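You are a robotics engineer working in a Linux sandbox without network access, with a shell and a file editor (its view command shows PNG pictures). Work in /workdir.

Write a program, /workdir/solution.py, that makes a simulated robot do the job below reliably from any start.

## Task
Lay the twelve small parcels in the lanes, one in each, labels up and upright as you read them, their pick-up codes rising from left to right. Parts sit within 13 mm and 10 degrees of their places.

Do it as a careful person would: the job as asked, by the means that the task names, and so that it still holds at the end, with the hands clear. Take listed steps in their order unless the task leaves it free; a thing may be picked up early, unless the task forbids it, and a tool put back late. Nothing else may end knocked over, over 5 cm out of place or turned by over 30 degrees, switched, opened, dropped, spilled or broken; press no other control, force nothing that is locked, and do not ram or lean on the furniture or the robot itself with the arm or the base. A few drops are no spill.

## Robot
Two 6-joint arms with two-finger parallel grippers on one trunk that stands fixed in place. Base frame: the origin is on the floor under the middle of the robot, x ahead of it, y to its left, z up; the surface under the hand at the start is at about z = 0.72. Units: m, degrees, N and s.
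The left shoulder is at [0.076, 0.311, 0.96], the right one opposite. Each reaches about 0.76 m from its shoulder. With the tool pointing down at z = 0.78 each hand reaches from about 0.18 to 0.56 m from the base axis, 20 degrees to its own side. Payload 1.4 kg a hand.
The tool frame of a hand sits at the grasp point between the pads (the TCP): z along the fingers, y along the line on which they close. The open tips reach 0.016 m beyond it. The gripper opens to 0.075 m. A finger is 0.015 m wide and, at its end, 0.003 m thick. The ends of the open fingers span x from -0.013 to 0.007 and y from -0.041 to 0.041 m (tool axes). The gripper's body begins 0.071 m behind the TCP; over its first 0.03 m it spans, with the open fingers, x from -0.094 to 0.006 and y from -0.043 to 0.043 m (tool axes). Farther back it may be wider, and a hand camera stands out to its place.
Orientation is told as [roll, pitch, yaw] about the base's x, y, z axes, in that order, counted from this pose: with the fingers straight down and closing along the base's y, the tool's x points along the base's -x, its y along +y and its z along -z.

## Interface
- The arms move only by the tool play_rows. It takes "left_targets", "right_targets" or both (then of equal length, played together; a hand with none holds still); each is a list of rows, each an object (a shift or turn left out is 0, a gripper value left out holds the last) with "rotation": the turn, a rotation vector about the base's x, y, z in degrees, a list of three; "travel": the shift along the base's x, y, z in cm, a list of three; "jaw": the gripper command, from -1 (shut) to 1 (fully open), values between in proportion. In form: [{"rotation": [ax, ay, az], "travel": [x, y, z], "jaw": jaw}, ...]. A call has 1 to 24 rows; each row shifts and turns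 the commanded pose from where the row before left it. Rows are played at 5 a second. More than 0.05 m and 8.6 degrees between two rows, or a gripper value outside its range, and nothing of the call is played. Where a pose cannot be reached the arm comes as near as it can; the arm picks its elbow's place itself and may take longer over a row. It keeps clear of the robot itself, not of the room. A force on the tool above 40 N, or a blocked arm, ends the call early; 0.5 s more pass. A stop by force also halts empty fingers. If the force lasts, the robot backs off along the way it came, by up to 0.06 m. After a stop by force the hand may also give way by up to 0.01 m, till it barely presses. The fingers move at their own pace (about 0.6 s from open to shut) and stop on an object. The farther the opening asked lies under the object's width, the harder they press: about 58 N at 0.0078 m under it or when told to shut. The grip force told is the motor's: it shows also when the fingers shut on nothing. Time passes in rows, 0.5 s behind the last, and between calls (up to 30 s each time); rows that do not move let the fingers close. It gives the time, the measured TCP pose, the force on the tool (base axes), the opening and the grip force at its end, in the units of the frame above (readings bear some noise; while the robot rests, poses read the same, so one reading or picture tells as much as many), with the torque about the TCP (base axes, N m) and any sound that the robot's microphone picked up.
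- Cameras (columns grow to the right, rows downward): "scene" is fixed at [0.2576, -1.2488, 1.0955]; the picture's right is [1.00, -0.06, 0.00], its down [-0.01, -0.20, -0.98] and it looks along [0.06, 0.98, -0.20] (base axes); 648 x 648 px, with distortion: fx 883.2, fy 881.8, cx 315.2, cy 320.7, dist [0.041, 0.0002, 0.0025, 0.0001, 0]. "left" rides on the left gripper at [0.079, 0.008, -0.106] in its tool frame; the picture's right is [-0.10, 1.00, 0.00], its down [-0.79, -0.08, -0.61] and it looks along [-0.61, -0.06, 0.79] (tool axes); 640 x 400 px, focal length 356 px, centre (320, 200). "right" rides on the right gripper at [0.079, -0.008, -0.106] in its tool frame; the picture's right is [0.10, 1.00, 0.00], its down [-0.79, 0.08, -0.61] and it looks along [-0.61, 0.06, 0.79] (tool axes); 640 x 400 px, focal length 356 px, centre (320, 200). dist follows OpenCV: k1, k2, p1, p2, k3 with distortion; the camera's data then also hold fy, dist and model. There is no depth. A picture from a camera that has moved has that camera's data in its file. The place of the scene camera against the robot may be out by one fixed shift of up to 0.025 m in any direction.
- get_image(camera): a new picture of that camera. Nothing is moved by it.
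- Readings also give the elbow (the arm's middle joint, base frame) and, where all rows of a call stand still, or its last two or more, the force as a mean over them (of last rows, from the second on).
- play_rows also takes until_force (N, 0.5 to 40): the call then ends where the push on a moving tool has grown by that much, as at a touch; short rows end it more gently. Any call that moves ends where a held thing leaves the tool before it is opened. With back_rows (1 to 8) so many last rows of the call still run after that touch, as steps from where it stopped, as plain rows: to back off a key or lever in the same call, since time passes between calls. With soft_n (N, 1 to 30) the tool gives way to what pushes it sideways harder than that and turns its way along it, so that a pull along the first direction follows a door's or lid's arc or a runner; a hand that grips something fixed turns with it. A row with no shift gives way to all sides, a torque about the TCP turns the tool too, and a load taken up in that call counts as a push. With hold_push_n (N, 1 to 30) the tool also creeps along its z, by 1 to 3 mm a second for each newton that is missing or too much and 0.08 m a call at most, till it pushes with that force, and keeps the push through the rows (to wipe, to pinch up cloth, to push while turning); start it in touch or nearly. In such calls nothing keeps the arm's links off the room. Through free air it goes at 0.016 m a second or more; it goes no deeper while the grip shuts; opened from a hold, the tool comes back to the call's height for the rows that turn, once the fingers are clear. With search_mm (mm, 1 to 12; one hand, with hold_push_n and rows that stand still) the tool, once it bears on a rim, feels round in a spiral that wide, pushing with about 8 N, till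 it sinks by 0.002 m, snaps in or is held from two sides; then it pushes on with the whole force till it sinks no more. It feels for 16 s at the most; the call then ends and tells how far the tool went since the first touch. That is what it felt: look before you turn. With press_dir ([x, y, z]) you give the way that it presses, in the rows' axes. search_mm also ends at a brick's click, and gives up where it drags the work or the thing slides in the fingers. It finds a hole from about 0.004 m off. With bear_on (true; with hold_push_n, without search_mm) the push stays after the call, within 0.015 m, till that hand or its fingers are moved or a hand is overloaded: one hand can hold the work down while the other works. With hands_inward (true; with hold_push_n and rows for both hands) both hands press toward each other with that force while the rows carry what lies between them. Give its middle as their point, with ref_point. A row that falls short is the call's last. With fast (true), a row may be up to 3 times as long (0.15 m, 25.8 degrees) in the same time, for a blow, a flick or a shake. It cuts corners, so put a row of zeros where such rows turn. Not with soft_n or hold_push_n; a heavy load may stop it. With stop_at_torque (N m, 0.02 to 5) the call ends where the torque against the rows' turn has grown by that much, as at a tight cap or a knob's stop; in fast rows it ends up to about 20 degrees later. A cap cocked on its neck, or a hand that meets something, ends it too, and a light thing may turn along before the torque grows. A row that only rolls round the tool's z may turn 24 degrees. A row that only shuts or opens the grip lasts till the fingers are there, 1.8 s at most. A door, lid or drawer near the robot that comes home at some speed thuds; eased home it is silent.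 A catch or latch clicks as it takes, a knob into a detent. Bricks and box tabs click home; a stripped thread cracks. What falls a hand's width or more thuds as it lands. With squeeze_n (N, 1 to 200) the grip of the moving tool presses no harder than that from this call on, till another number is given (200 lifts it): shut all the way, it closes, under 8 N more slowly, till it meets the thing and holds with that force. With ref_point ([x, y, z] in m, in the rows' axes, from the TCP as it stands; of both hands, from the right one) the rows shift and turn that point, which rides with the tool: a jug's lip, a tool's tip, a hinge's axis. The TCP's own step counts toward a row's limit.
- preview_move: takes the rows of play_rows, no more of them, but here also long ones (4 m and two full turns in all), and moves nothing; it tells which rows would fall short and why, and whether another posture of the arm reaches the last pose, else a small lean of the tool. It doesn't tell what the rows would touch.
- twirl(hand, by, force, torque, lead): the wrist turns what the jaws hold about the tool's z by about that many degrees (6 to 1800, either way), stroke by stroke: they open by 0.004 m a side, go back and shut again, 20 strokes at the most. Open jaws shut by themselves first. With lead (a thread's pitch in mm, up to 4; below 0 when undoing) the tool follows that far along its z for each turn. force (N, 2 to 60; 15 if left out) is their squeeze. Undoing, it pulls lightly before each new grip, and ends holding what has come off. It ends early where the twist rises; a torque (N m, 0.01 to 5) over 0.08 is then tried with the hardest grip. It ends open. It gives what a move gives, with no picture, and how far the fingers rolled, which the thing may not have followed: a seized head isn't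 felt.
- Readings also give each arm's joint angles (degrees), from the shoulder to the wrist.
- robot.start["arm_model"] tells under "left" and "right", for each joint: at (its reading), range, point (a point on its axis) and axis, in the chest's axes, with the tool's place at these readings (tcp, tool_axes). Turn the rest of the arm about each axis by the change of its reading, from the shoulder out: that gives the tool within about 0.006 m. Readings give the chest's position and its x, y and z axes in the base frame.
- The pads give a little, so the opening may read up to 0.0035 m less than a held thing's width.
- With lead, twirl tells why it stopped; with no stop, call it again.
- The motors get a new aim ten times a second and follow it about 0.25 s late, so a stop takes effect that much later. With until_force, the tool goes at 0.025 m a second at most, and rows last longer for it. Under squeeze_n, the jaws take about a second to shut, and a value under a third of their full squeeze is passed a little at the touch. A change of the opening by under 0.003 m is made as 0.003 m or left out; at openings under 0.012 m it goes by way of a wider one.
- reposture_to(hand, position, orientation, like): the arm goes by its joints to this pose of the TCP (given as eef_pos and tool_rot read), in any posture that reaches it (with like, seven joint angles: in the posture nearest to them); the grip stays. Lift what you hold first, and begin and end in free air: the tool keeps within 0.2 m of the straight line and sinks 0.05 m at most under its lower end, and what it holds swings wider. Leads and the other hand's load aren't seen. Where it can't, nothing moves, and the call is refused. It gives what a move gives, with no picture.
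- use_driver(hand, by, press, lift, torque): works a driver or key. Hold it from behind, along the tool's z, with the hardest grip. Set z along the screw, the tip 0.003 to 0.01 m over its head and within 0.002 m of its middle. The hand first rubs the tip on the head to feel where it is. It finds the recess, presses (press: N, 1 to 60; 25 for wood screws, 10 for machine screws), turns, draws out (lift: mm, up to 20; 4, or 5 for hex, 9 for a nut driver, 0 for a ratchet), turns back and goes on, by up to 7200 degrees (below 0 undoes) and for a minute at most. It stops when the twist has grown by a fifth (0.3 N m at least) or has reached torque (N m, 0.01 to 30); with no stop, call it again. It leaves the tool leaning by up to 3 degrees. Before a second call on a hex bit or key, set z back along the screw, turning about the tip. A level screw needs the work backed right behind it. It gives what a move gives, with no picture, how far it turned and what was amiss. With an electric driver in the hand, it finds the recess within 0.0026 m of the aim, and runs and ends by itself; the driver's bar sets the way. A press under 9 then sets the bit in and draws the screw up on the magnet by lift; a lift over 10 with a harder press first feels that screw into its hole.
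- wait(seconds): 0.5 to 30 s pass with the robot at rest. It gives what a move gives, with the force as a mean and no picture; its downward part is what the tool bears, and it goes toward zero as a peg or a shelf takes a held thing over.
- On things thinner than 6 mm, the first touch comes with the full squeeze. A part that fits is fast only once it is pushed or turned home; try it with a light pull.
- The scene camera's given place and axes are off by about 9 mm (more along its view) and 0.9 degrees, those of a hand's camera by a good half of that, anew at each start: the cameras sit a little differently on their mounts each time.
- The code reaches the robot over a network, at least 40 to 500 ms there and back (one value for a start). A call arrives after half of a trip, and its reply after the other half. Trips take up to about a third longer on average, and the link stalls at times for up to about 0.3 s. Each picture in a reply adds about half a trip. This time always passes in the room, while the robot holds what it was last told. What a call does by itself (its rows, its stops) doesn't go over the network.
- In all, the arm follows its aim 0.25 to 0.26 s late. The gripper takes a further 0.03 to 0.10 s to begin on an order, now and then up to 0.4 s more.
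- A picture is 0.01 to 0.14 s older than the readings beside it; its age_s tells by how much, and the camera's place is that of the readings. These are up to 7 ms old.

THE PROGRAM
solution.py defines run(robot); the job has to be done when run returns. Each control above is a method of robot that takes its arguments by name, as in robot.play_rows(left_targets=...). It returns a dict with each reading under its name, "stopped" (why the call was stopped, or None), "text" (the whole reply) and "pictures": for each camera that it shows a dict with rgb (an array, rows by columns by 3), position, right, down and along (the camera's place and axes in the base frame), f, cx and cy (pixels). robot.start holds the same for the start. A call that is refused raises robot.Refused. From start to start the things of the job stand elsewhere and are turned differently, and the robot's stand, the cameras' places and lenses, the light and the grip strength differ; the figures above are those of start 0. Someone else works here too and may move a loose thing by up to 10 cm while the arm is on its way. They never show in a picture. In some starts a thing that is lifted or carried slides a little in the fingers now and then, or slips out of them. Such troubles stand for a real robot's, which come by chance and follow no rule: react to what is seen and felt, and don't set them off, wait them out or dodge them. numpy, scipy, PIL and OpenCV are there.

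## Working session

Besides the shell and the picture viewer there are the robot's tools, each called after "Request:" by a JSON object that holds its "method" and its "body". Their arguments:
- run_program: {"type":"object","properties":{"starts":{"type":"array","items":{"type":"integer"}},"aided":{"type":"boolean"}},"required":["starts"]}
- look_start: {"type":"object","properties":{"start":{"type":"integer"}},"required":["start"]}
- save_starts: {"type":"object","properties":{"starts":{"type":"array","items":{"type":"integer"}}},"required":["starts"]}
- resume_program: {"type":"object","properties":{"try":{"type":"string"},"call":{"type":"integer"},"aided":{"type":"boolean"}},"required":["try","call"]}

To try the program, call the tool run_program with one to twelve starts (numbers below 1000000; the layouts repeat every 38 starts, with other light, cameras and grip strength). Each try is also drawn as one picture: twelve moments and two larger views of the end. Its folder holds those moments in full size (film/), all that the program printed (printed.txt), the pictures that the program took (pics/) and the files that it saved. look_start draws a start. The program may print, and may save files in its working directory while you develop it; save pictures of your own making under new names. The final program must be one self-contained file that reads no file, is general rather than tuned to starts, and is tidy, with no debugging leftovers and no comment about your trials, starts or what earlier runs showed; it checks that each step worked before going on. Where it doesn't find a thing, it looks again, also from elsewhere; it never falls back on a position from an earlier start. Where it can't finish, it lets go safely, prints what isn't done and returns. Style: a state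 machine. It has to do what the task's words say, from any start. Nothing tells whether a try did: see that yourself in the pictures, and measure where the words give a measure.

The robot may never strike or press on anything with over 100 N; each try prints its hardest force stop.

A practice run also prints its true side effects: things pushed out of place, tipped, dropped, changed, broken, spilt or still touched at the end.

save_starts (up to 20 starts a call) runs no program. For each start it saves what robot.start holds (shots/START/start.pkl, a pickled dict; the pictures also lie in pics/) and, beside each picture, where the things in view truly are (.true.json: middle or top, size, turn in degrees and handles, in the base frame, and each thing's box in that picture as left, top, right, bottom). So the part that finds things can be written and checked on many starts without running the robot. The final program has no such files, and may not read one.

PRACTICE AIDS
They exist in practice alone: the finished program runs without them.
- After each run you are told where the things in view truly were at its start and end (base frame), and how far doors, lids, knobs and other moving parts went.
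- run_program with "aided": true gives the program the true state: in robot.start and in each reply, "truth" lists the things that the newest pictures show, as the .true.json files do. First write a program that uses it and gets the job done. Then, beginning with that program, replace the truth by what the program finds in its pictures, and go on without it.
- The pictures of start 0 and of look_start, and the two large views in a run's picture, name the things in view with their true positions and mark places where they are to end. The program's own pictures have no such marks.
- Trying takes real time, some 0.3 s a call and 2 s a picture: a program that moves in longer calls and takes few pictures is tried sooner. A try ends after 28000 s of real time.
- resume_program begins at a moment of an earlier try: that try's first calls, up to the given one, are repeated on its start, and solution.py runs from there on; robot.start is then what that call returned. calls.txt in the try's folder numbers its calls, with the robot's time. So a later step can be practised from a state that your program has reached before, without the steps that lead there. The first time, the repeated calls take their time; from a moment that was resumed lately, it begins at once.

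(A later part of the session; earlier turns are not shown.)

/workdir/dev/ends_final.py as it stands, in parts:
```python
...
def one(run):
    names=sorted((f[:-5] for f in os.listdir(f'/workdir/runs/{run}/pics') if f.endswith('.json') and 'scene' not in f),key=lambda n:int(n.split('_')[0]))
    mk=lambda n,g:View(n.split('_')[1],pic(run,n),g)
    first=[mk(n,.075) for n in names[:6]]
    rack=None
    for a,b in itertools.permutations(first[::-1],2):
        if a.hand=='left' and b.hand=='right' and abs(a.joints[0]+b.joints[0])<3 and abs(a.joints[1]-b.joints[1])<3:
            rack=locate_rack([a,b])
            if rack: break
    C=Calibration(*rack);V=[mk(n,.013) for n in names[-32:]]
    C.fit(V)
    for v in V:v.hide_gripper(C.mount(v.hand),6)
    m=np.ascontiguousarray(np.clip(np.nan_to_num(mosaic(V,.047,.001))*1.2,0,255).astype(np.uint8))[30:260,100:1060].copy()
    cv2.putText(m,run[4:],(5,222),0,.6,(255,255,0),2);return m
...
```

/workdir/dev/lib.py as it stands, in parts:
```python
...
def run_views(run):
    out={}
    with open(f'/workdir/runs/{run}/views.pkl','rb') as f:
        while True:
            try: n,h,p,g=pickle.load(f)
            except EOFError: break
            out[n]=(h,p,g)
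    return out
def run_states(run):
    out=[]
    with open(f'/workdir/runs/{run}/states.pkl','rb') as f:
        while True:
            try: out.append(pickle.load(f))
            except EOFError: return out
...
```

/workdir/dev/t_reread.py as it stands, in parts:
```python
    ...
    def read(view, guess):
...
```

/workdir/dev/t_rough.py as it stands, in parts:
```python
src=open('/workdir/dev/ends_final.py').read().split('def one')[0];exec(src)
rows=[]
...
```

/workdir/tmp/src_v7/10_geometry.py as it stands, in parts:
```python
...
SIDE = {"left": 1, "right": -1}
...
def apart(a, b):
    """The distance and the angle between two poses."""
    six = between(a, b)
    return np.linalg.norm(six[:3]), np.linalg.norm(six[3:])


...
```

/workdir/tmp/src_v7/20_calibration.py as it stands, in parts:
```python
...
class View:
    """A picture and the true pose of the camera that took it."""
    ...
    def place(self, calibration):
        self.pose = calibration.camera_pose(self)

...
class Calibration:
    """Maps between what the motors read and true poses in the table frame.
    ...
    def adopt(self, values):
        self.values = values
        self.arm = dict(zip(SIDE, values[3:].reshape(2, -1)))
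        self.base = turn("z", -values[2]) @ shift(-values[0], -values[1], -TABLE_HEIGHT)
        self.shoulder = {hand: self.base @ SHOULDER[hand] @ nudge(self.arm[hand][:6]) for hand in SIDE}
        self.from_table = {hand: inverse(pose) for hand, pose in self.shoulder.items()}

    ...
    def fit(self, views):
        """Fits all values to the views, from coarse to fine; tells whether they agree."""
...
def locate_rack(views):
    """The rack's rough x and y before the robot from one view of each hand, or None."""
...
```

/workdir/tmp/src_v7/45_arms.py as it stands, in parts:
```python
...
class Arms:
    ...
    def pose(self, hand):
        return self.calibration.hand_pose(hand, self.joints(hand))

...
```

```bash
cd /workdir && export OMP_NUM_THREADS=1 && cat > dev/t_capture.py <<'EOF'
"""Calibration under other joint errors than those met: the readings are shifted."""
exec(open('/workdir/dev/lib.py').read())
import os,json
cv2.setNumThreads(1)
def pic(run,name):
    d=json.load(open(f'/workdir/runs/{run}/pics/{name}.json'))
    d={k:np.array(v) if isinstance(v,list) else v for k,v in d.items()}
    d['rgb']=np.ascontiguousarray(cv2.imread(f'/workdir/runs/{run}/pics/{name}.png')[...,::-1]);return d
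def data(run):
    S=run_states(run);VV=run_views(run)
    a=[s for s in S if s['state']=='SURVEY'][0];b=[s for s in S if s['state']=='CHOOSE'][0]
    keep=[n for n in VV if n<=b['call'] and (n+2 not in VV or VV[n+2][0]!=VV[n][0] or n+1 in VV)]
    def raw(n):
        h,p,g=VV[n];p=dict(p);p['rgb']=cv2.imdecode(p['rgb'],1);return h,p,g
    first=[(h,pic(run,'000_'+h),.075) for h in SIDE]
    orient=[raw(n) for n in keep if n<=a['call']]
    sweep=[raw(n) for n in keep if n>a['call'] and VV[n][2]<.02][:28]
    return first,orient,sweep,b
def trial(D,err):
    first,orient,sweep,b=D;ref=Calibration(*b['guess'][:2]);ref.adopt(b['values'])
    def mk(r):
        v=View(*r);v.true=None;v.place(ref);v.true=v.pose.copy()
        v.joints=v.joints+np.r_[0,ref.arm[v.hand][6:11]-err[v.hand]];return v
    F,O,V=[[mk(r) for r in x] for x in (first,orient,sweep)]
    rack=locate_rack([[v for v in O if v.hand==h][-1] for h in SIDE])
    if rack is None: return None
    C=Calibration(*rack);ok=C.fit(V+F+O)
    worst=[np.median([apart(v.true,v.pose)[0] for v in V if v.hand==h])*1000 for h in SIDE]
    return ok,np.array(worst),(np.array(rack)-ref.values[:2])*1000
if __name__=='__main__':
    rng=np.random.default_rng(int(sys.argv[1]));scale=float(sys.argv[2])
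    for run in sys.argv[3:]:
        D=data(run)
        for k in range(3):
            err={h:np.r_[1.5,-.7,0,0,0]+rng.normal(size=5)*[.5,.5,3.2*scale,1.7*scale,3.2*scale] for h in SIDE}
            r=trial(D,err)
            print(run,err['left'][2:],err['right'][2:],r,'BAD' if r is None or r[1].max()>3 or not r[0] else '',flush=True)
EOF
(timeout 560 python dev/t_capture.py 1 1.3 $(cd runs; ls -d 021_*) > tmp/cap1.txt 2>&1 &) ; timeout 560 python dev/t_capture.py 2 1.3 $(cd runs; ls -d 023_*) > tmp/cap2.txt 2>&1; sleep 15; cat tmp/cap1.txt tmp/cap2.txt
```

```text
021_start111 [ 1.37 -2.88  3.77] [2.42 0.81 1.22] (True, array([0.26, 0.23]), array([ 6.63, 10.69])) 
021_start111 [-3.06 -0.36 -2.01] [-1.22 -1.73 -1.07] (True, array([0.27, 0.2 ]), array([-20.66,  16.54])) 
021_start111 [  5.38   2.22 -11.28] [-1.76  0.47  0.9 ] (True, array([0.24, 0.34]), array([24.76,  0.78])) 
021_start76 [-1.57  4.51  2.69] [-6.86  0.37  0.45] (True, array([0.54, 0.45]), array([-50.09,  -8.12])) 
021_start76 [-0.3  -2.09 -0.41] [-2.11  1.31  3.71] (True, array([0.28, 0.72]), array([-21.26,  13.11])) 
021_start76 [ 3.04 -1.11  3.66] [-0.08 -2.76 -1.31] (True, array([0.28, 1.1 ]), array([-0.48, 27.53])) 
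021_start77 [-4.09 -2.45  0.83] [ 3.16 -3.64  1.06] (True, array([0.24, 0.21]), array([-8.22, 35.39])) 
021_start77 [-3.37  1.66  1.05] [-6.16 -0.24 -1.85] (True, array([0.32, 0.4 ]), array([-54.28,   7.32])) 
021_start77 [-6.78 -2.64  3.68] [-0.    0.98  1.95] (True, array([0.26, 0.29]), array([-43.63,  14.12])) 
021_start78 [-0.39 -0.57  4.39] [ 0.14 -3.15  1.38] (True, array([0.24, 0.58]), array([-21.19,  35.03])) 
021_start78 [-0.52  1.48  5.07] [-6.3   3.87 -0.46] (True, array([0.28, 0.25]), array([-57.94,   0.44])) 
021_start78 [-0.8   1.88  0.14] [ 1.95 -2.28  2.77] (True, array([0.28, 0.22]), array([ 1.27, 27.25])) 
021_start79 [-10.26   1.36  10.6 ] [ 2.45 -1.86 -2.11] (True, array([0.39, 0.31]), array([-74.01,  -6.33])) 
021_start79 [-1.69  0.61 -0.73] [-3.95  0.01 -4.68] (True, array([0.42, 0.29]), array([-43.17,   6.87])) 
021_start79 [-0.22 -0.12  2.13] [ 1.77  0.62 -4.82] (True, array([0.57, 0.29]), array([-9.17,  3.4 ])) 
021_start80 [-4.39 -1.99 -1.62] [ 0.67 -4.72 -0.01] (True, array([0.38, 0.46]), array([-21.94,  33.35])) 
021_start80 [-2.62  0.51  2.91] [ 0.87 -1.31 -0.52] (True, array([0.39, 0.33]), array([-12.24,   4.59])) 
021_start80 [-0.12  0.38 -6.95] [-4.88  1.41  5.48] (True, array([0.25, 0.35]), array([-10.67,  -5.67])) 
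021_start81 [-3.88  6.35  3.66] [ 0.36 -3.44  0.7 ] (True, array([0.25, 0.25]), array([-16.57,  -9.38])) 
021_start81 [ 4.   -5.99  0.17] [ 0.7   1.21 -4.43] (True, array([0.28, 0.35]), array([15.75, 27.87])) 
021_start81 [-4.43  0.82 -2.8 ] [ 7.77 -2.14 -1.23] (True, array([0.3 , 0.29]), array([32.22, 16.44])) 
021_start82 [-1.   -1.25 -0.56] [-0.86 -0.74  0.24] (True, array([0.2 , 0.29]), array([-16.54,  40.33])) 
021_start82 [-1.34 -0.3  -2.77] [ 2.16 -2.52 -3.1 ] (True, array([0.21, 0.2 ]), array([ 4.29, 54.87])) 
021_start82 [-1.66 -4.46  1.75] [ 3.2  -1.55 -4.68] (True, array([0.18, 0.27]), array([-10.43,  60.82])) 
021_start83 [ 0.84 -3.55  7.54] [ 2.57 -0.78  1.35] (True, array([0.19, 0.32]), array([-14.94,  -0.44])) 
021_start83 [ 1.02 -1.65  2.82] [ 0.32  0.98 -0.95] (True, array([0.22, 0.27]), array([-11.92,  -3.63])) 
021_start83 [-7.32 -2.28  0.16] [-0.23  1.99 -3.81] (True, array([0.23, 0.27]), array([-55.37,   5.18])) 
021_start84 [-10.22   6.85  -2.91] [-0.17 -3.93  2.61] (True, array([0.29, 0.25]), array([-34.36,  -2.44])) 
021_start84 [-1.17  1.07 -3.78] [-2.81 -3.08 -0.94] (True, array([0.3 , 0.25]), array([-11.22,  22.55])) 
021_start84 [0.6  1.73 0.56] [ 2.78  3.94 -1.29] (True, array([0.25, 0.21]), array([ 12.28, -16.33])) 
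021_start85 [-2.   -1.55  0.57] [0.   0.72 3.96] (True, array([0.24, 0.36]), array([-8.57, 15.82])) 
021_start85 [-2.63 -1.79 -1.52] [-0.15 -3.69  5.79] (True, array([0.23, 0.23]), array([-16.22,  36.85])) 
021_start85 [-3.78 -0.85 -0.93] [-0.78 -1.15  3.91] (True, array([0.21, 0.27]), array([-32.16,  26.05])) 
021_start86 [ 1.97 -2.95  2.65] [ 6.66 -5.04  1.09] (True, array([0.86, 0.15]), array([46.79, 30.77])) 
021_start86 [-5.46 -1.09  0.84] [-3.3  -1.22  3.68] (True, array([0.28, 0.33]), array([-32.79,   6.3 ])) 
021_start86 [3.51 0.92 3.63] [-4.41  1.26 -2.04] (True, array([0.82, 0.17]), array([-16.39, -12.  ])) 
023_start87 [-1.72 -5.4   7.49] [ 3.22  0.62 -2.3 ] (True, array([0.24, 0.36]), array([-42.26,  22.66])) 
023_start87 [-1.37 -1.75  1.89] [-2.53  0.28 -3.71] (True, array([0.2, 0.2]), array([-46.84,  25.29])) 
023_start87 [ 1.38  0.91 -4.2 ] [-6.82 -3.82 -6.26] (True, array([0.21, 0.27]), array([-23.98,  46.54])) 
023_start88 [4.49 1.6  0.88] [ 3.61 -2.5  -1.75] (True, array([0.29, 0.22]), array([51.96, 34.03])) 
023_start88 [-3.18 -2.38 -2.34] [ 5.51 -4.14  4.69] (True, array([0.21, 0.25]), array([31.02, 52.48])) 
023_start88 [0.64 2.69 0.37] [ 1.14 -0.62 -3.21] (True, array([0.39, 0.27]), array([17.59, 26.96])) 
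023_start89 [-0.74 -0.23  2.7 ] [-10.12   2.65   0.31] (True, array([0.27, 0.23]), array([-84.15,  13.26])) 
023_start89 [-3.09  1.06 -0.32] [7.35 0.78 1.73] (True, array([0.39, 0.35]), array([24.39, 20.12])) 
023_start89 [ 3.71 -0.23 -3.16] [ 0.79  2.5  -3.48] (True, array([0.26, 0.23]), array([12.01, 31.72])) 
023_start90 [ 0.64 -1.85 -0.92] [-2.92 -1.5  -3.42] (True, array([0.26, 0.16]), array([-21.04,  10.23])) 
023_start90 [1.67 2.01 2.69] [-1.9   4.14 -4.36] (True, array([0.38, 0.39]), array([-18.99, -32.29])) 
023_start90 [ 1.47 -4.35  3.74] [6.98 1.69 0.19] (True, array([0.25, 0.25]), array([27.49, -3.85])) 
023_start91 [-0.68  1.6   3.32] [-2.21 -2.98 -2.46] (True, array([0.28, 0.35]), array([-27.06,   6.77])) 
023_start91 [ 5.49 -1.79  2.29] [-0.2   1.11 -3.89] (True, array([0.26, 0.46]), array([23.97,  7.17])) 
023_start91 [-1.6   0.78 -6.5 ] [ 7.17 -0.64  4.56] (True, array([0.28, 0.21]), array([54.36,  3.67])) 
023_start92 [-3.69 -1.08  0.1 ] [ 3.11  1.44 -0.36] (True, array([0.23, 0.32]), array([ -2.76, -14.49])) 
023_start92 [-0.81 -4.69  3.13] [3.95 1.48 0.92] (True, array([0.24, 0.32]), array([ 2.7 , -4.97])) 
023_start92 [ 1.44 -1.96  4.34] [ 0.51 -2.79  4.73] (True, array([0.24, 0.82]), array([ 4.72, -4.37])) 
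023_start93 [-3.68  0.23 -0.99] [-1.17  1.28 -8.45] (True, array([0.37, 0.32]), array([-25.8 ,   2.45])) 
023_start93 [-0.74 -1.57  2.35] [-4.66  3.2  -7.81] (True, array([0.25, 0.33]), array([-31.61,  -5.04])) 
023_start93 [ 3.87 -1.88  5.51] [-8.21 -0.7   5.38] (True, array([0.25, 0.2 ]), array([-27.28,  -7.65])) 
023_start94 [-0.98  1.63  1.57] [ 4.94  3.01 -5.41] (True, array([0.26, 0.25]), array([ -5.06, -33.18])) 
023_start94 [-2.03 -4.21  2.73] [-7.45  2.49 -2.45] (True, array([0.34, 0.29]), array([-74.46, -16.33])) 
023_start94 [ 8.85  2.11 -1.89] [ 0.44 -1.68 -5.35] (True, array([0.34, 0.25]), array([58.98, -7.89])) 
023_start95 [0.37 0.35 3.5 ] [-7.39 -0.74  3.16] (True, array([0.43, 0.18]), array([-39.92,  -0.6 ])) 
023_start95 [-4.91 -1.04 -3.19] [ 3.54 -1.68 -3.19] (True, array([0.22, 0.27]), array([ 0.37, 24.39])) 
023_start95 [ 1.81 -2.86 -1.54] [-5.54 -3.48 -4.02] (True, array([0.29, 0.2 ]), array([-26.79,  34.87])) 
023_start96 [0.29 3.37 3.38] [-2.87  3.2   2.29] (True, array([0.24, 0.32]), array([-19.08, -30.45])) 
023_start96 [ 3.39 -5.94 -3.11] [-4.44 -2.1   2.11] (True, array([0.4 , 0.23]), array([-9.46, 39.78])) 
023_start96 [-1.64  2.55  0.33] [-7.95 -1.7   3.17] (True, array([0.26, 0.23]), array([-39.43,  -0.72])) 
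023_start97 [ 2.07 -1.85  6.38] [-0.19 -2.2   6.1 ] (True, array([0.28, 0.24]), array([15.5 ,  6.32])) 
023_start97 [ 1.69  0.97 -1.71] [-7.23  1.02  9.23] (True, array([0.25, 0.44]), array([ -9.93, -12.54])) 
023_start97 [ 1.71 -2.18  0.85] [-2.47  0.22  2.85] (True, array([0.49, 0.42]), array([1.06, 8.05])) 
023_start98 [-2.21  1.69 -0.35] [0.6  1.61 0.15] (True, array([0.2, 0.2]), array([-30.11,  35.83])) 
023_start98 [-4.33 -3.58  4.79] [1.9  3.59 5.27] (True, array([0.48, 0.26]), array([-34.62,  24.92])) 
023_start98 [ 4.52 -2.73  6.04] [-0.84  0.67 -4.65] (True, array([0.26, 0.24]), array([-15.39,  48.39])) 
```

Request:
{"method": "run_program", "body": {"starts": [112,113,114,115,116,117,118,119,120,121,122,149]}}

```text
start 112: the program ran to its end; ended at 1121 s after 598 calls; force stops 0; side effects: none; picture: runs/025_start112/film.png
truly, at the start (base frame, m): 
truly, at the end (base frame, m): small parcel middle [0.619, 0.442, 0.749], turned -91.0 degrees; small parcel middle [0.621, 0.373, 0.75], turned -90.0 degrees; small parcel middle [0.617, 0.3, 0.746], turned -90.0 degrees; small parcel middle [0.616, 0.226, 0.753], turned -90.0 degrees; small parcel middle [0.621, 0.155, 0.747], turned -90.0 degrees; small parcel middle [0.62, 0.084, 0.75], turned -90.0 degrees; small parcel middle [0.618, 0.013, 0.747], turned -90.0 degrees; small parcel middle [0.621, -0.058, 0.753], turned -90.0 degrees; small parcel middle [0.618, -0.131, 0.751], turned -91.0 degrees; small parcel middle [0.619, -0.202, 0.746], turned -90.0 degrees; small parcel middle [0.621, -0.273, 0.749], turned -90.0 degrees; small parcel middle [0.615, -0.346, 0.751], turned -90.0 degrees; door lever middle [0.239, 0.872, 1.021], turned to -0.0 degrees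 (shut 0.0, open 40.0)
truly, parts that move: door lever turns from 0 (shut) to 40 (open) degrees: -0 at the start, -0 to -0 on the way, -0 at the end
SET_DOWN ended early: stopped in row 5 (left hand): the held thing left the tool; the commanded pose is now the measured one
SET_DOWN ended early: stopped in row 17 (left hand): the held thing left the tool; the commanded pose is now the measured one
All parcels lie in their lanes.

start 113: the program ran to its end; ended at 968 s after 514 calls; force stops 0; side effects: none; picture: runs/025_start113/film.png
truly, at the start (base frame, m): 
truly, at the end (base frame, m): small parcel middle [0.621, 0.444, 0.749], turned -91.0 degrees; small parcel middle [0.621, 0.372, 0.75], turned -90.0 degrees; small parcel middle [0.619, 0.301, 0.746], turned -91.0 degrees; small parcel middle [0.616, 0.226, 0.753], turned -90.0 degrees; small parcel middle [0.621, 0.155, 0.747], turned -90.0 degrees; small parcel middle [0.621, 0.083, 0.75], turned -91.0 degrees; small parcel middle [0.619, 0.011, 0.747], turned -90.0 degrees; small parcel middle [0.622, -0.058, 0.753], turned -90.0 degrees; small parcel middle [0.622, -0.132, 0.751], turned -93.0 degrees; small parcel middle [0.618, -0.203, 0.746], turned -91.0 degrees; small parcel middle [0.622, -0.275, 0.749], turned -90.0 degrees; small parcel middle [0.617, -0.347, 0.751], turned -90.0 degrees; door lever middle [0.239, 0.872, 1.021], turned to -0.0 degrees (shut 0.0, open 40.0)
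truly, parts that move: door lever turns from 0 (shut) to 40 (open) degrees: -0 at the start, -0 to -0 on the way, -0 at the end
All parcels lie in their lanes.

start 114: the program ran to its end; ended at 1042 s after 615 calls; force stops 0; side effects: none; picture: runs/025_start114/film.png
truly, at the start (base frame, m): 
truly, at the end (base frame, m): small parcel middle [0.57, 0.446, 0.749], turned -89.0 degrees; small parcel middle [0.57, 0.372, 0.75], turned -90.0 degrees; small parcel middle [0.568, 0.301, 0.746], turned -90.0 degrees; small parcel middle [0.566, 0.229, 0.753], turned -89.0 degrees; small parcel middle [0.572, 0.158, 0.747], turned -90.0 degrees; small parcel middle [0.568, 0.086, 0.75], turned -90.0 degrees; small parcel middle [0.568, 0.012, 0.747], turned -90.0 degrees; small parcel middle [0.571, -0.058, 0.753], turned -90.0 degrees; small parcel middle [0.566, -0.129, 0.751], turned -90.0 degrees; small parcel middle [0.57, -0.203, 0.746], turned -90.0 degrees; small parcel middle [0.568, -0.275, 0.749], turned -90.0 degrees; small parcel middle [0.565, -0.347, 0.751], turned -90.0 degrees
truly, parts that move: door lever turns from 0 (shut) to 40 (open) degrees: -0 at the start, -0 to -0 on the way, -0 at the end
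SET_DOWN ended early: stopped in row 8 (right hand): the held thing left the tool; the commanded pose is now the measured one
All parcels lie in their lanes.

start 115: the program ran to its end; ended at 1011 s after 442 calls; force stops 0; side effects: none; picture: runs/025_start115/film.png
truly, at the start (base frame, m): 
truly, at the end (base frame, m): small parcel middle [0.519, 0.445, 0.749], turned -90.0 degrees; small parcel middle [0.52, 0.373, 0.75], turned -90.0 degrees; small parcel middle [0.518, 0.301, 0.746], turned -90.0 degrees; small parcel middle [0.516, 0.228, 0.753], turned -89.0 degrees; small parcel middle [0.521, 0.157, 0.747], turned -89.0 degrees; small parcel middle [0.517, 0.085, 0.75], turned -89.0 degrees; small parcel middle [0.517, 0.013, 0.747], turned -90.0 degrees; small parcel middle [0.52, -0.059, 0.753], turned -90.0 degrees; small parcel middle [0.516, -0.133, 0.751], turned -91.0 degrees; small parcel middle [0.521, -0.204, 0.746], turned -91.0 degrees; small parcel middle [0.521, -0.276, 0.749], turned -90.0 degrees; small parcel middle [0.514, -0.346, 0.751], turned -89.0 degrees
truly, parts that move: door lever turns from 0 (shut) to 40 (open) degrees: -0 at the start, -0 to -0 on the way, -0 at the end
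All parcels lie in their lanes.

start 116: the program ran to its end; ended at 958 s after 500 calls; force stops 0; side effects: none; picture: runs/025_start116/film.png
truly, at the start (base frame, m): 
truly, at the end (base frame, m): small parcel middle [0.572, 0.394, 0.749], turned -89.0 degrees; small parcel middle [0.569, 0.322, 0.75], turned -90.0 degrees; small parcel middle [0.568, 0.251, 0.746], turned -90.0 degrees; small parcel middle [0.567, 0.179, 0.753], turned -90.0 degrees; small parcel middle [0.572, 0.106, 0.747], turned -90.0 degrees; small parcel middle [0.57, 0.032, 0.75], turned -90.0 degrees; small parcel middle [0.568, -0.038, 0.747], turned -90.0 degrees; small parcel middle [0.57, -0.107, 0.753], turned -90.0 degrees; small parcel middle [0.567, -0.179, 0.751], turned -90.0 degrees; small parcel middle [0.567, -0.252, 0.746], turned -90.0 degrees; small parcel middle [0.568, -0.325, 0.749], turned -90.0 degrees; small parcel middle [0.566, -0.397, 0.751], turned -89.0 degrees; door lever middle [0.189, 0.822, 1.021], turned to -0.0 degrees (shut 0.0, open 40.0)
truly, parts that move: door lever turns from 0 (shut) to 40 (open) degrees: -0 at the start, -0 to -0 on the way, -0 at the end
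PICK_UP ended early: stopped in row 6 (right hand): the held thing left the tool; the commanded pose is now the measured one
All parcels lie in their lanes.

start 117: the program ran to its end; ended at 832 s after 434 calls; force stops 0; side effects: none; picture: runs/025_start117/film.png
truly, at the start (base frame, m): 
truly, at the end (base frame, m): small parcel middle [0.57, 0.446, 0.749], turned -90.0 degrees; small parcel middle [0.569, 0.373, 0.75], turned -90.0 degrees; small parcel middle [0.567, 0.301, 0.746], turned -90.0 degrees; small parcel middle [0.566, 0.228, 0.753], turned -90.0 degrees; small parcel middle [0.575, 0.155, 0.747], turned -90.0 degrees; small parcel middle [0.57, 0.083, 0.75], turned -89.0 degrees; small parcel middle [0.567, 0.011, 0.747], turned -90.0 degrees; small parcel middle [0.571, -0.058, 0.753], turned -90.0 degrees; small parcel middle [0.564, -0.13, 0.751], turned -90.0 degrees; small parcel middle [0.571, -0.201, 0.746], turned -90.0 degrees; small parcel middle [0.569, -0.274, 0.749], turned -90.0 degrees; small parcel middle [0.566, -0.345, 0.751], turned -90.0 degrees
truly, parts that move: door lever turns from 0 (shut) to 40 (open) degrees: -0 at the start, -0 to -0 on the way, -0 at the end
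All parcels lie in their lanes.

start 118: the program ran to its end; ended at 1118 s after 503 calls; force stops 0; side effects: none; picture: runs/025_start118/film.png
truly, at the start (base frame, m): 
truly, at the end (base frame, m): small parcel middle [0.467, 0.347, 0.749], turned -89.0 degrees; small parcel middle [0.469, 0.274, 0.75], turned -90.0 degrees; small parcel middle [0.468, 0.202, 0.746], turned -91.0 degrees; small parcel middle [0.467, 0.128, 0.753], turned -90.0 degrees; small parcel middle [0.469, 0.054, 0.747], turned -90.0 degrees; small parcel middle [0.468, -0.014, 0.75], turned -90.0 degrees; small parcel middle [0.47, -0.086, 0.747], turned -90.0 degrees; small parcel middle [0.468, -0.16, 0.753], turned -90.0 degrees; small parcel middle [0.464, -0.231, 0.751], turned -92.0 degrees; small parcel middle [0.467, -0.304, 0.746], turned -91.0 degrees; small parcel middle [0.466, -0.375, 0.749], turned -90.0 degrees; small parcel middle [0.465, -0.445, 0.751], turned -90.0 degrees
truly, parts that move: door lever turns from 0 (shut) to 40 (open) degrees: -0 at the start, -0 to -0 on the way, -0 at the end
PICK_UP ended early: stopped in row 7 (left hand): the held thing left the tool; the commanded pose is now the measured one
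PICK_UP ended early: stopped in row 6 (right hand): the held thing left the tool; the commanded pose is now the measured one
All parcels lie in their lanes.

start 119: the program ran to its end; ended at 1130 s after 622 calls; force stops 0; side effects: none; picture: runs/025_start119/film.png
truly, at the start (base frame, m): 
truly, at the end (base frame, m): small parcel middle [0.518, 0.444, 0.749], turned -90.0 degrees; small parcel middle [0.52, 0.372, 0.75], turned -91.0 degrees; small parcel middle [0.516, 0.301, 0.746], turned -90.0 degrees; small parcel middle [0.516, 0.229, 0.753], turned -91.0 degrees; small parcel middle [0.52, 0.157, 0.747], turned -90.0 degrees; small parcel middle [0.519, 0.083, 0.75], turned -90.0 degrees; small parcel middle [0.516, 0.012, 0.747], turned -90.0 degrees; small parcel middle [0.52, -0.058, 0.753], turned -90.0 degrees; small parcel middle [0.516, -0.132, 0.751], turned -91.0 degrees; small parcel middle [0.518, -0.205, 0.746], turned -90.0 degrees; small parcel middle [0.518, -0.277, 0.749], turned -91.0 degrees; small parcel middle [0.515, -0.348, 0.751], turned -89.0 degrees
PICK_UP ended early: stopped in row 6 (right hand): the held thing left the tool; the commanded pose is now the measured one
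SET_DOWN ended early: stopped in row 13 (right hand): the held thing left the tool; the commanded pose is now the measured one
SET_DOWN ended early: stopped in row 5 (right hand): the held thing left the tool; the commanded pose is now the measured one
SET_DOWN ended early: stopped in row 6 (right hand): the held thing left the tool; the commanded pose is now the measured one
All parcels lie in their lanes.

start 120: the program ran to its end; ended at 816 s after 431 calls; force stops 0; side effects: none; picture: runs/025_start120/film.png
truly, at the start (base frame, m): 
truly, at the end (base frame, m): small parcel middle [0.619, 0.393, 0.749], turned -91.0 degrees; small parcel middle [0.619, 0.324, 0.75], turned -90.0 degrees; small parcel middle [0.618, 0.252, 0.746], turned -89.0 degrees; small parcel middle [0.615, 0.179, 0.753], turned -90.0 degrees; small parcel middle [0.62, 0.107, 0.747], turned -91.0 degrees; small parcel middle [0.618, 0.034, 0.75], turned -89.0 degrees; small parcel middle [0.617, -0.038, 0.747], turned -89.0 degrees; small parcel middle [0.619, -0.107, 0.753], turned -90.0 degrees; small parcel middle [0.618, -0.18, 0.751], turned -90.0 degrees; small parcel middle [0.623, -0.252, 0.746], turned -90.0 degrees; small parcel middle [0.621, -0.324, 0.749], turned -90.0 degrees; small parcel middle [0.619, -0.396, 0.751], turned -91.0 degrees
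truly, parts that move: door lever turns from 0 (shut) to 40 (open) degrees: -0 at the start, -0 to -0 on the way, -0 at the end
All parcels lie in their lanes.

start 121: the program ran to its end; ended at 860 s after 433 calls; force stops 0; side effects: none; picture: runs/025_start121/film.png
truly, at the start (base frame, m): small parcel middle [0.356, -0.138, 0.737], turned 67.0 degrees; small parcel middle [0.57, -0.13, 0.75], turned -90.0 degrees; small parcel middle [0.403, 0.142, 0.734], turned -87.0 degrees; small parcel middle [0.365, -0.351, 0.741], turned 57.0 degrees; small parcel middle [0.358, 0.233, 0.735], turned 101.0 degrees; small parcel middle [0.387, 0.439, 0.738], turned 51.0 degrees; small parcel middle [0.57, 0.372, 0.747], turned -92.0 degrees; small parcel middle [0.394, -0.028, 0.741], turned 89.0 degrees; small parcel middle [0.391, 0.324, 0.739], turned 92.0 degrees; small parcel middle [0.57, 0.086, 0.746], turned -90.0 degrees; small parcel middle [0.388, -0.238, 0.737], turned 96.0 degrees; small parcel middle [0.37, 0.059, 0.739], turned -99.0 degrees
truly, at the end (base frame, m): small parcel middle [0.57, 0.301, 0.746], turned -91.0 degrees; small parcel middle [0.565, 0.228, 0.753], turned -90.0 degrees; small parcel middle [0.573, 0.156, 0.747], turned -90.0 degrees; small parcel middle [0.567, 0.083, 0.75], turned -89.0 degrees; small parcel middle [0.567, 0.011, 0.747], turned -90.0 degrees; small parcel middle [0.57, -0.059, 0.753], turned -90.0 degrees; small parcel middle [0.567, -0.13, 0.751], turned -90.0 degrees; small parcel middle [0.568, -0.203, 0.746], turned -91.0 degrees; small parcel middle [0.569, -0.274, 0.749], turned -90.0 degrees; small parcel middle [0.566, -0.347, 0.751], turned -89.0 degrees
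All parcels lie in their lanes.

start 122: the program ran to its end; ended at 881 s after 458 calls; force stops 0; side effects: none; picture: runs/025_start122/film.png
truly, at the start (base frame, m): 
truly, at the end (base frame, m): small parcel middle [0.622, 0.443, 0.749], turned -90.0 degrees; small parcel middle [0.622, 0.373, 0.75], turned -90.0 degrees; small parcel middle [0.619, 0.3, 0.746], turned -90.0 degrees; small parcel middle [0.617, 0.227, 0.753], turned -90.0 degrees; small parcel middle [0.621, 0.155, 0.747], turned -90.0 degrees; small parcel middle [0.621, 0.084, 0.75], turned -90.0 degrees; small parcel middle [0.619, 0.012, 0.747], turned -90.0 degrees; small parcel middle [0.622, -0.058, 0.753], turned -90.0 degrees; small parcel middle [0.616, -0.13, 0.751], turned -91.0 degrees; small parcel middle [0.618, -0.202, 0.746], turned -90.0 degrees; small parcel middle [0.619, -0.273, 0.749], turned -90.0 degrees; small parcel middle [0.615, -0.347, 0.751], turned -91.0 degrees
truly, parts that move: door lever turns from 0 (shut) to 40 (open) degrees: -0 at the start, -0 to -0 on the way, -0 at the end
All parcels lie in their lanes.

start 149: the program ran to its end; ended at 1555 s after 770 calls; force stops 0; side effects: none; picture: runs/025_start149/film.png
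truly, at the start (base frame, m): small parcel middle [0.289, -0.127, 0.737], turned -90.0 degrees; small parcel middle [0.567, -0.115, 0.738], turned 180.0 degrees; small parcel middle [0.291, 0.127, 0.734], turned 71.0 degrees; small parcel middle [0.275, -0.329, 0.741], turned -107.0 degrees; small parcel middle [0.281, 0.258, 0.735], turned 69.0 degrees; small parcel middle [0.304, 0.48, 0.738], turned -153.0 degrees; small parcel middle [0.47, 0.374, 0.747], turned -90.0 degrees; small parcel middle [0.287, -0.048, 0.741], turned 92.0 degrees; small parcel middle [0.279, 0.356, 0.739], turned -90.0 degrees; small parcel middle [0.47, 0.086, 0.746], turned -90.0 degrees; small parcel middle [0.3, -0.223, 0.737], turned 94.0 degrees; small parcel middle [0.282, 0.031, 0.739], turned -94.0 degrees
truly, at the end (base frame, m): small parcel middle [0.466, 0.444, 0.749], turned -90.0 degrees; small parcel middle [0.47, 0.372, 0.75], turned -90.0 degrees; small parcel middle [0.468, 0.301, 0.746], turned -90.0 degrees; small parcel middle [0.466, 0.228, 0.753], turned -89.0 degrees; small parcel middle [0.47, 0.157, 0.747], turned -90.0 degrees; small parcel middle [0.468, 0.084, 0.75], turned -90.0 degrees; small parcel middle [0.467, 0.013, 0.747], turned -90.0 degrees; small parcel middle [0.469, -0.058, 0.753], turned -90.0 degrees; small parcel middle [0.467, -0.131, 0.751], turned -90.0 degrees; small parcel middle [0.467, -0.204, 0.746], turned -92.0 degrees; small parcel middle [0.468, -0.274, 0.749], turned -90.0 degrees; small parcel middle [0.465, -0.346, 0.751], turned -90.0 degrees
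SET_DOWN ended early: stopped in row 15 (left hand): the held thing left the tool; the commanded pose is now the measured one
SET_DOWN ended early: stopped in row 14 (left hand): the held thing left the tool; the commanded pose is now the measured one
PICK_UP ended early: stopped in row 6 (left hand): the held thing left the tool; the commanded pose is now the measured one
SET_DOWN ended early: stopped in row 4 (right hand): the held thing left the tool; the commanded pose is now the measured one
All parcels lie in their lanes.
```

```bash
cd /workdir && export OMP_NUM_THREADS=1 && python - <<'EOF'
s=open('dev/ends_final.py').read()
a=s.index("    first=[mk");b=s.index("    for v in V:v.hide")
s=s[:a]+"""    first=[mk(n,.075) for n in names[:4]]
    C=Calibration(*locate_rack([[v for v in first if v.hand==h][-1] for h in SIDE]))
    C.fit([mk(n,.013) for n in names[4:32]]+first)
    V=[mk(n,.013) for n in names[-28:]]
    for v in V:v.place(C)
"""+s[b:]
open('dev/ends_final.py','w').write(s)
EOF
time timeout 550 python dev/ends_final.py $(cd runs; ls -d 025_*); grep -c "left the tool" runs/02[45]_*/printed.txt | tr '\n' ' '; cat runs/02[45]_*/printed.txt | cut -c1-22 | sort | uniq -c
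```

```text
runs/024_start100/printed.txt:0 runs/024_start101/printed.txt:0 runs/024_start102/printed.txt:1 runs/024_start103/printed.txt:0 runs/024_start104/printed.txt:0 runs/024_start105/printed.txt:0 runs/024_start106/printed.txt:0 runs/024_start107/printed.txt:0 runs/024_start108/printed.txt:0 runs/024_start109/printed.txt:0 runs/024_start110/printed.txt:0 runs/024_start99/printed.txt:3 runs/025_start112/printed.txt:2 runs/025_start113/printed.txt:0 runs/025_start114/printed.txt:1 runs/025_start115/printed.txt:0 runs/025_start116/printed.txt:1 runs/025_start117/printed.txt:0 runs/025_start118/printed.txt:2 runs/025_start119/printed.txt:4 runs/025_start120/printed.txt:0 runs/025_start121/printed.txt:0 runs/025_start122/printed.txt:0 runs/025_start149/printed.txt:4      24 All parcels lie in the
      7 PICK_UP ended early: s
     11 SET_DOWN ended early: 
real	2m13.568s
user	2m3.748s
sys	0m10.398s
```

View /workdir/tmp/a.png

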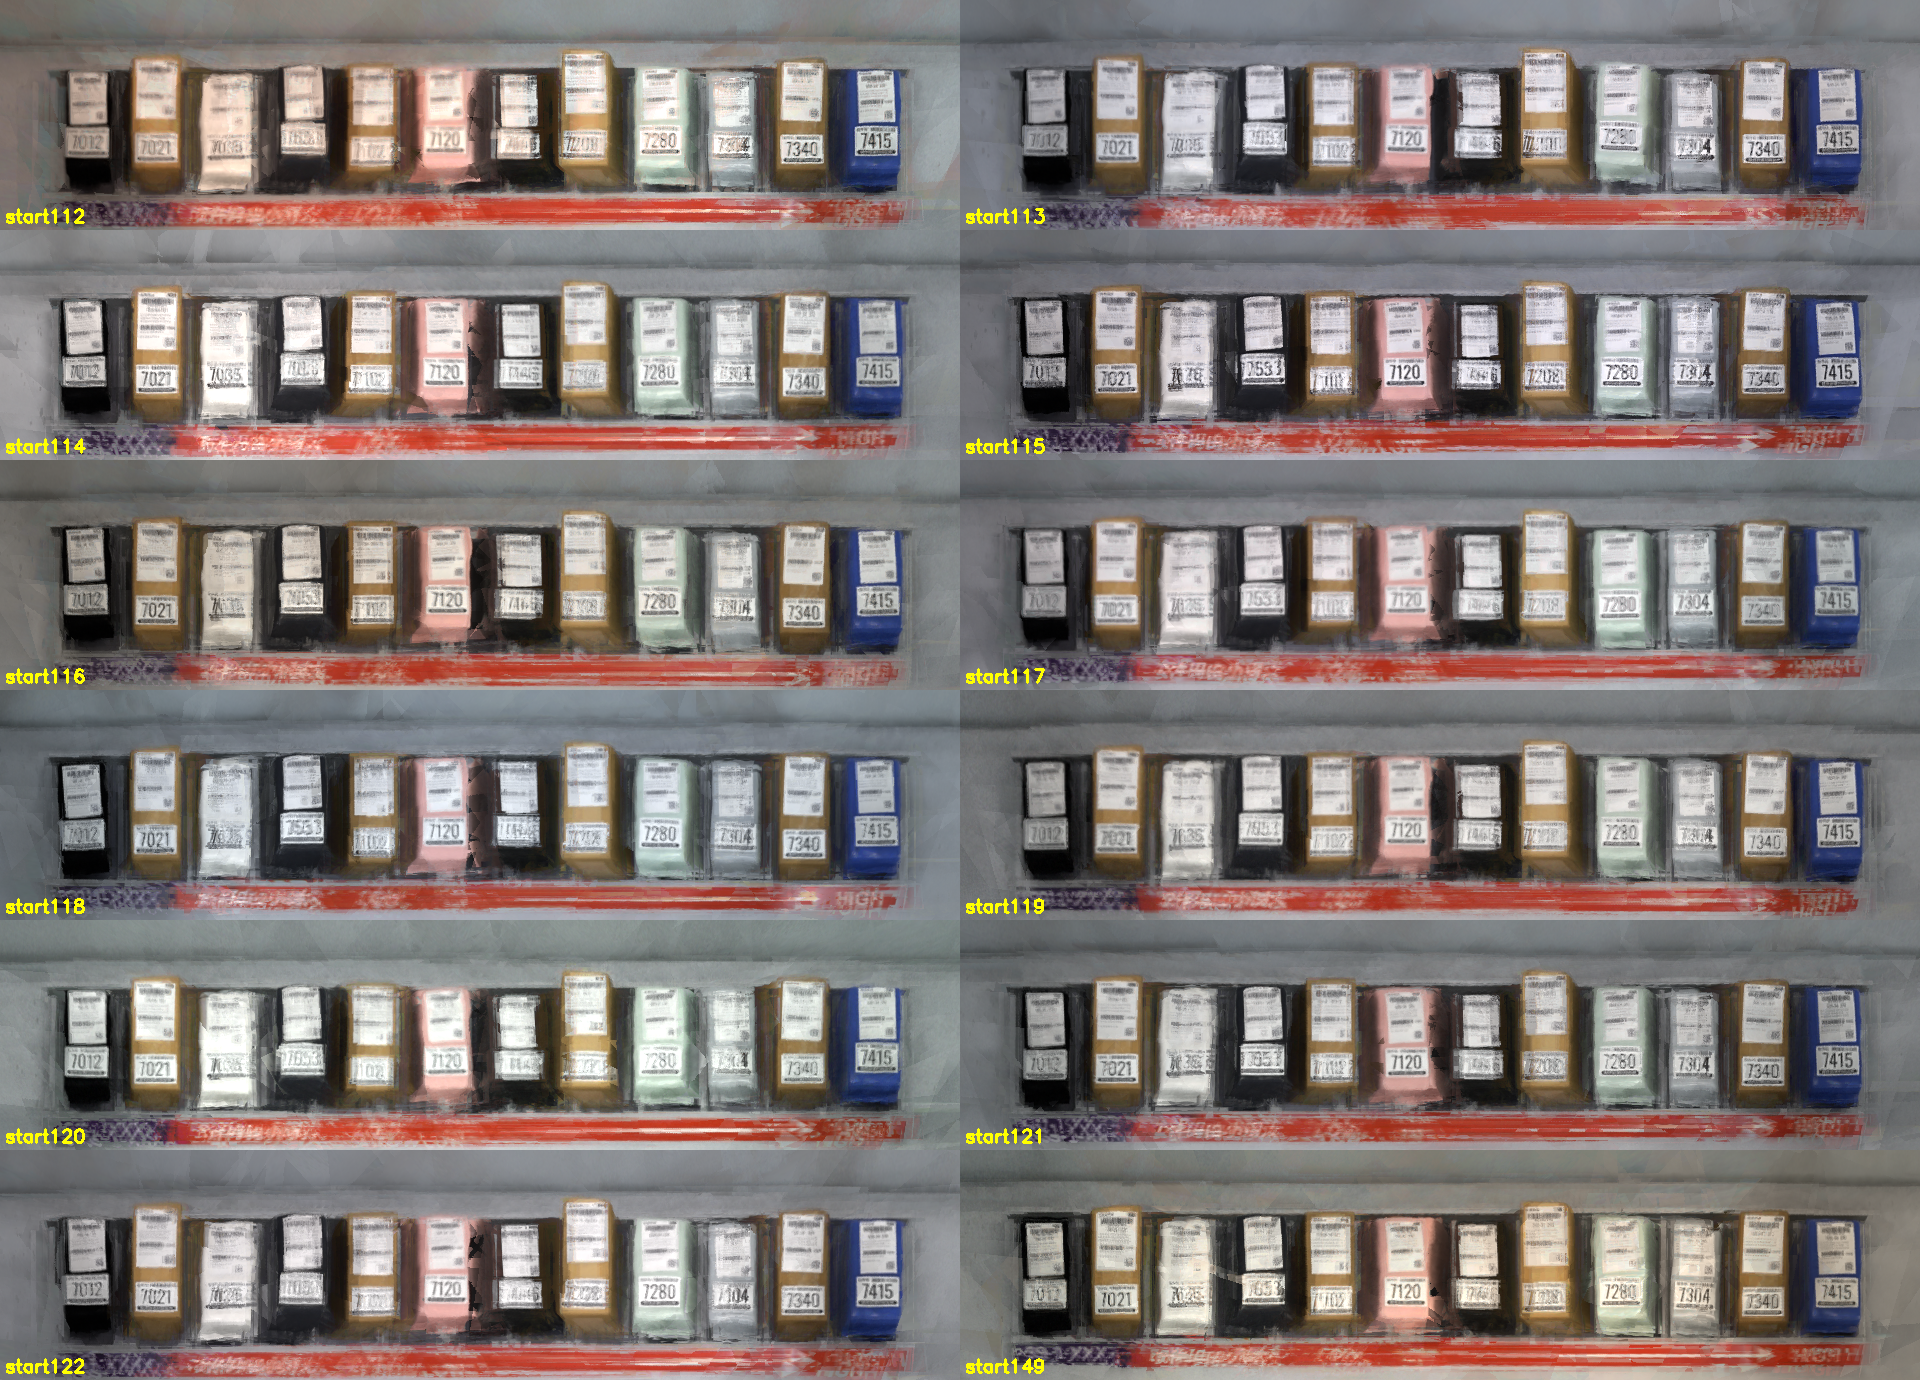

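```bash
cd /workdir && cmp solution.py tmp/final_v7.py && cmp solution.py runs/025_start149/solution.py && echo same && python - <<'EOF'
import ast,re
s=open('solution.py').read();t=ast.parse(s)
defs=set()
for n in ast.walk(t):
    if isinstance(n,(ast.FunctionDef,ast.ClassDef)): defs.add(n.name)
for n in t.body:
    if isinstance(n,ast.Assign):
        for x in ast.walk(n):
            if isinstance(x,ast.Name) and isinstance(x.ctx,ast.Store): defs.add(x.id)
    if isinstance(n,(ast.Import,ast.ImportFrom)):
        for a in n.names: defs.add(a.asname or a.name)
print([d for d in defs if len(re.findall(r'\b%s\b'%d,s))<2])
print([l for l in s.split('\n') if re.search(r'(?i)\b(trial|debug|truth|earlier run|start \d+|todo)\b',l)])
EOF
```

```text
same
['recover', 'set_down', 'orient', 'lift_out', 'check', 'inspect', 'choose', 'route', 'pick_up', 'hand_over']
[]
```

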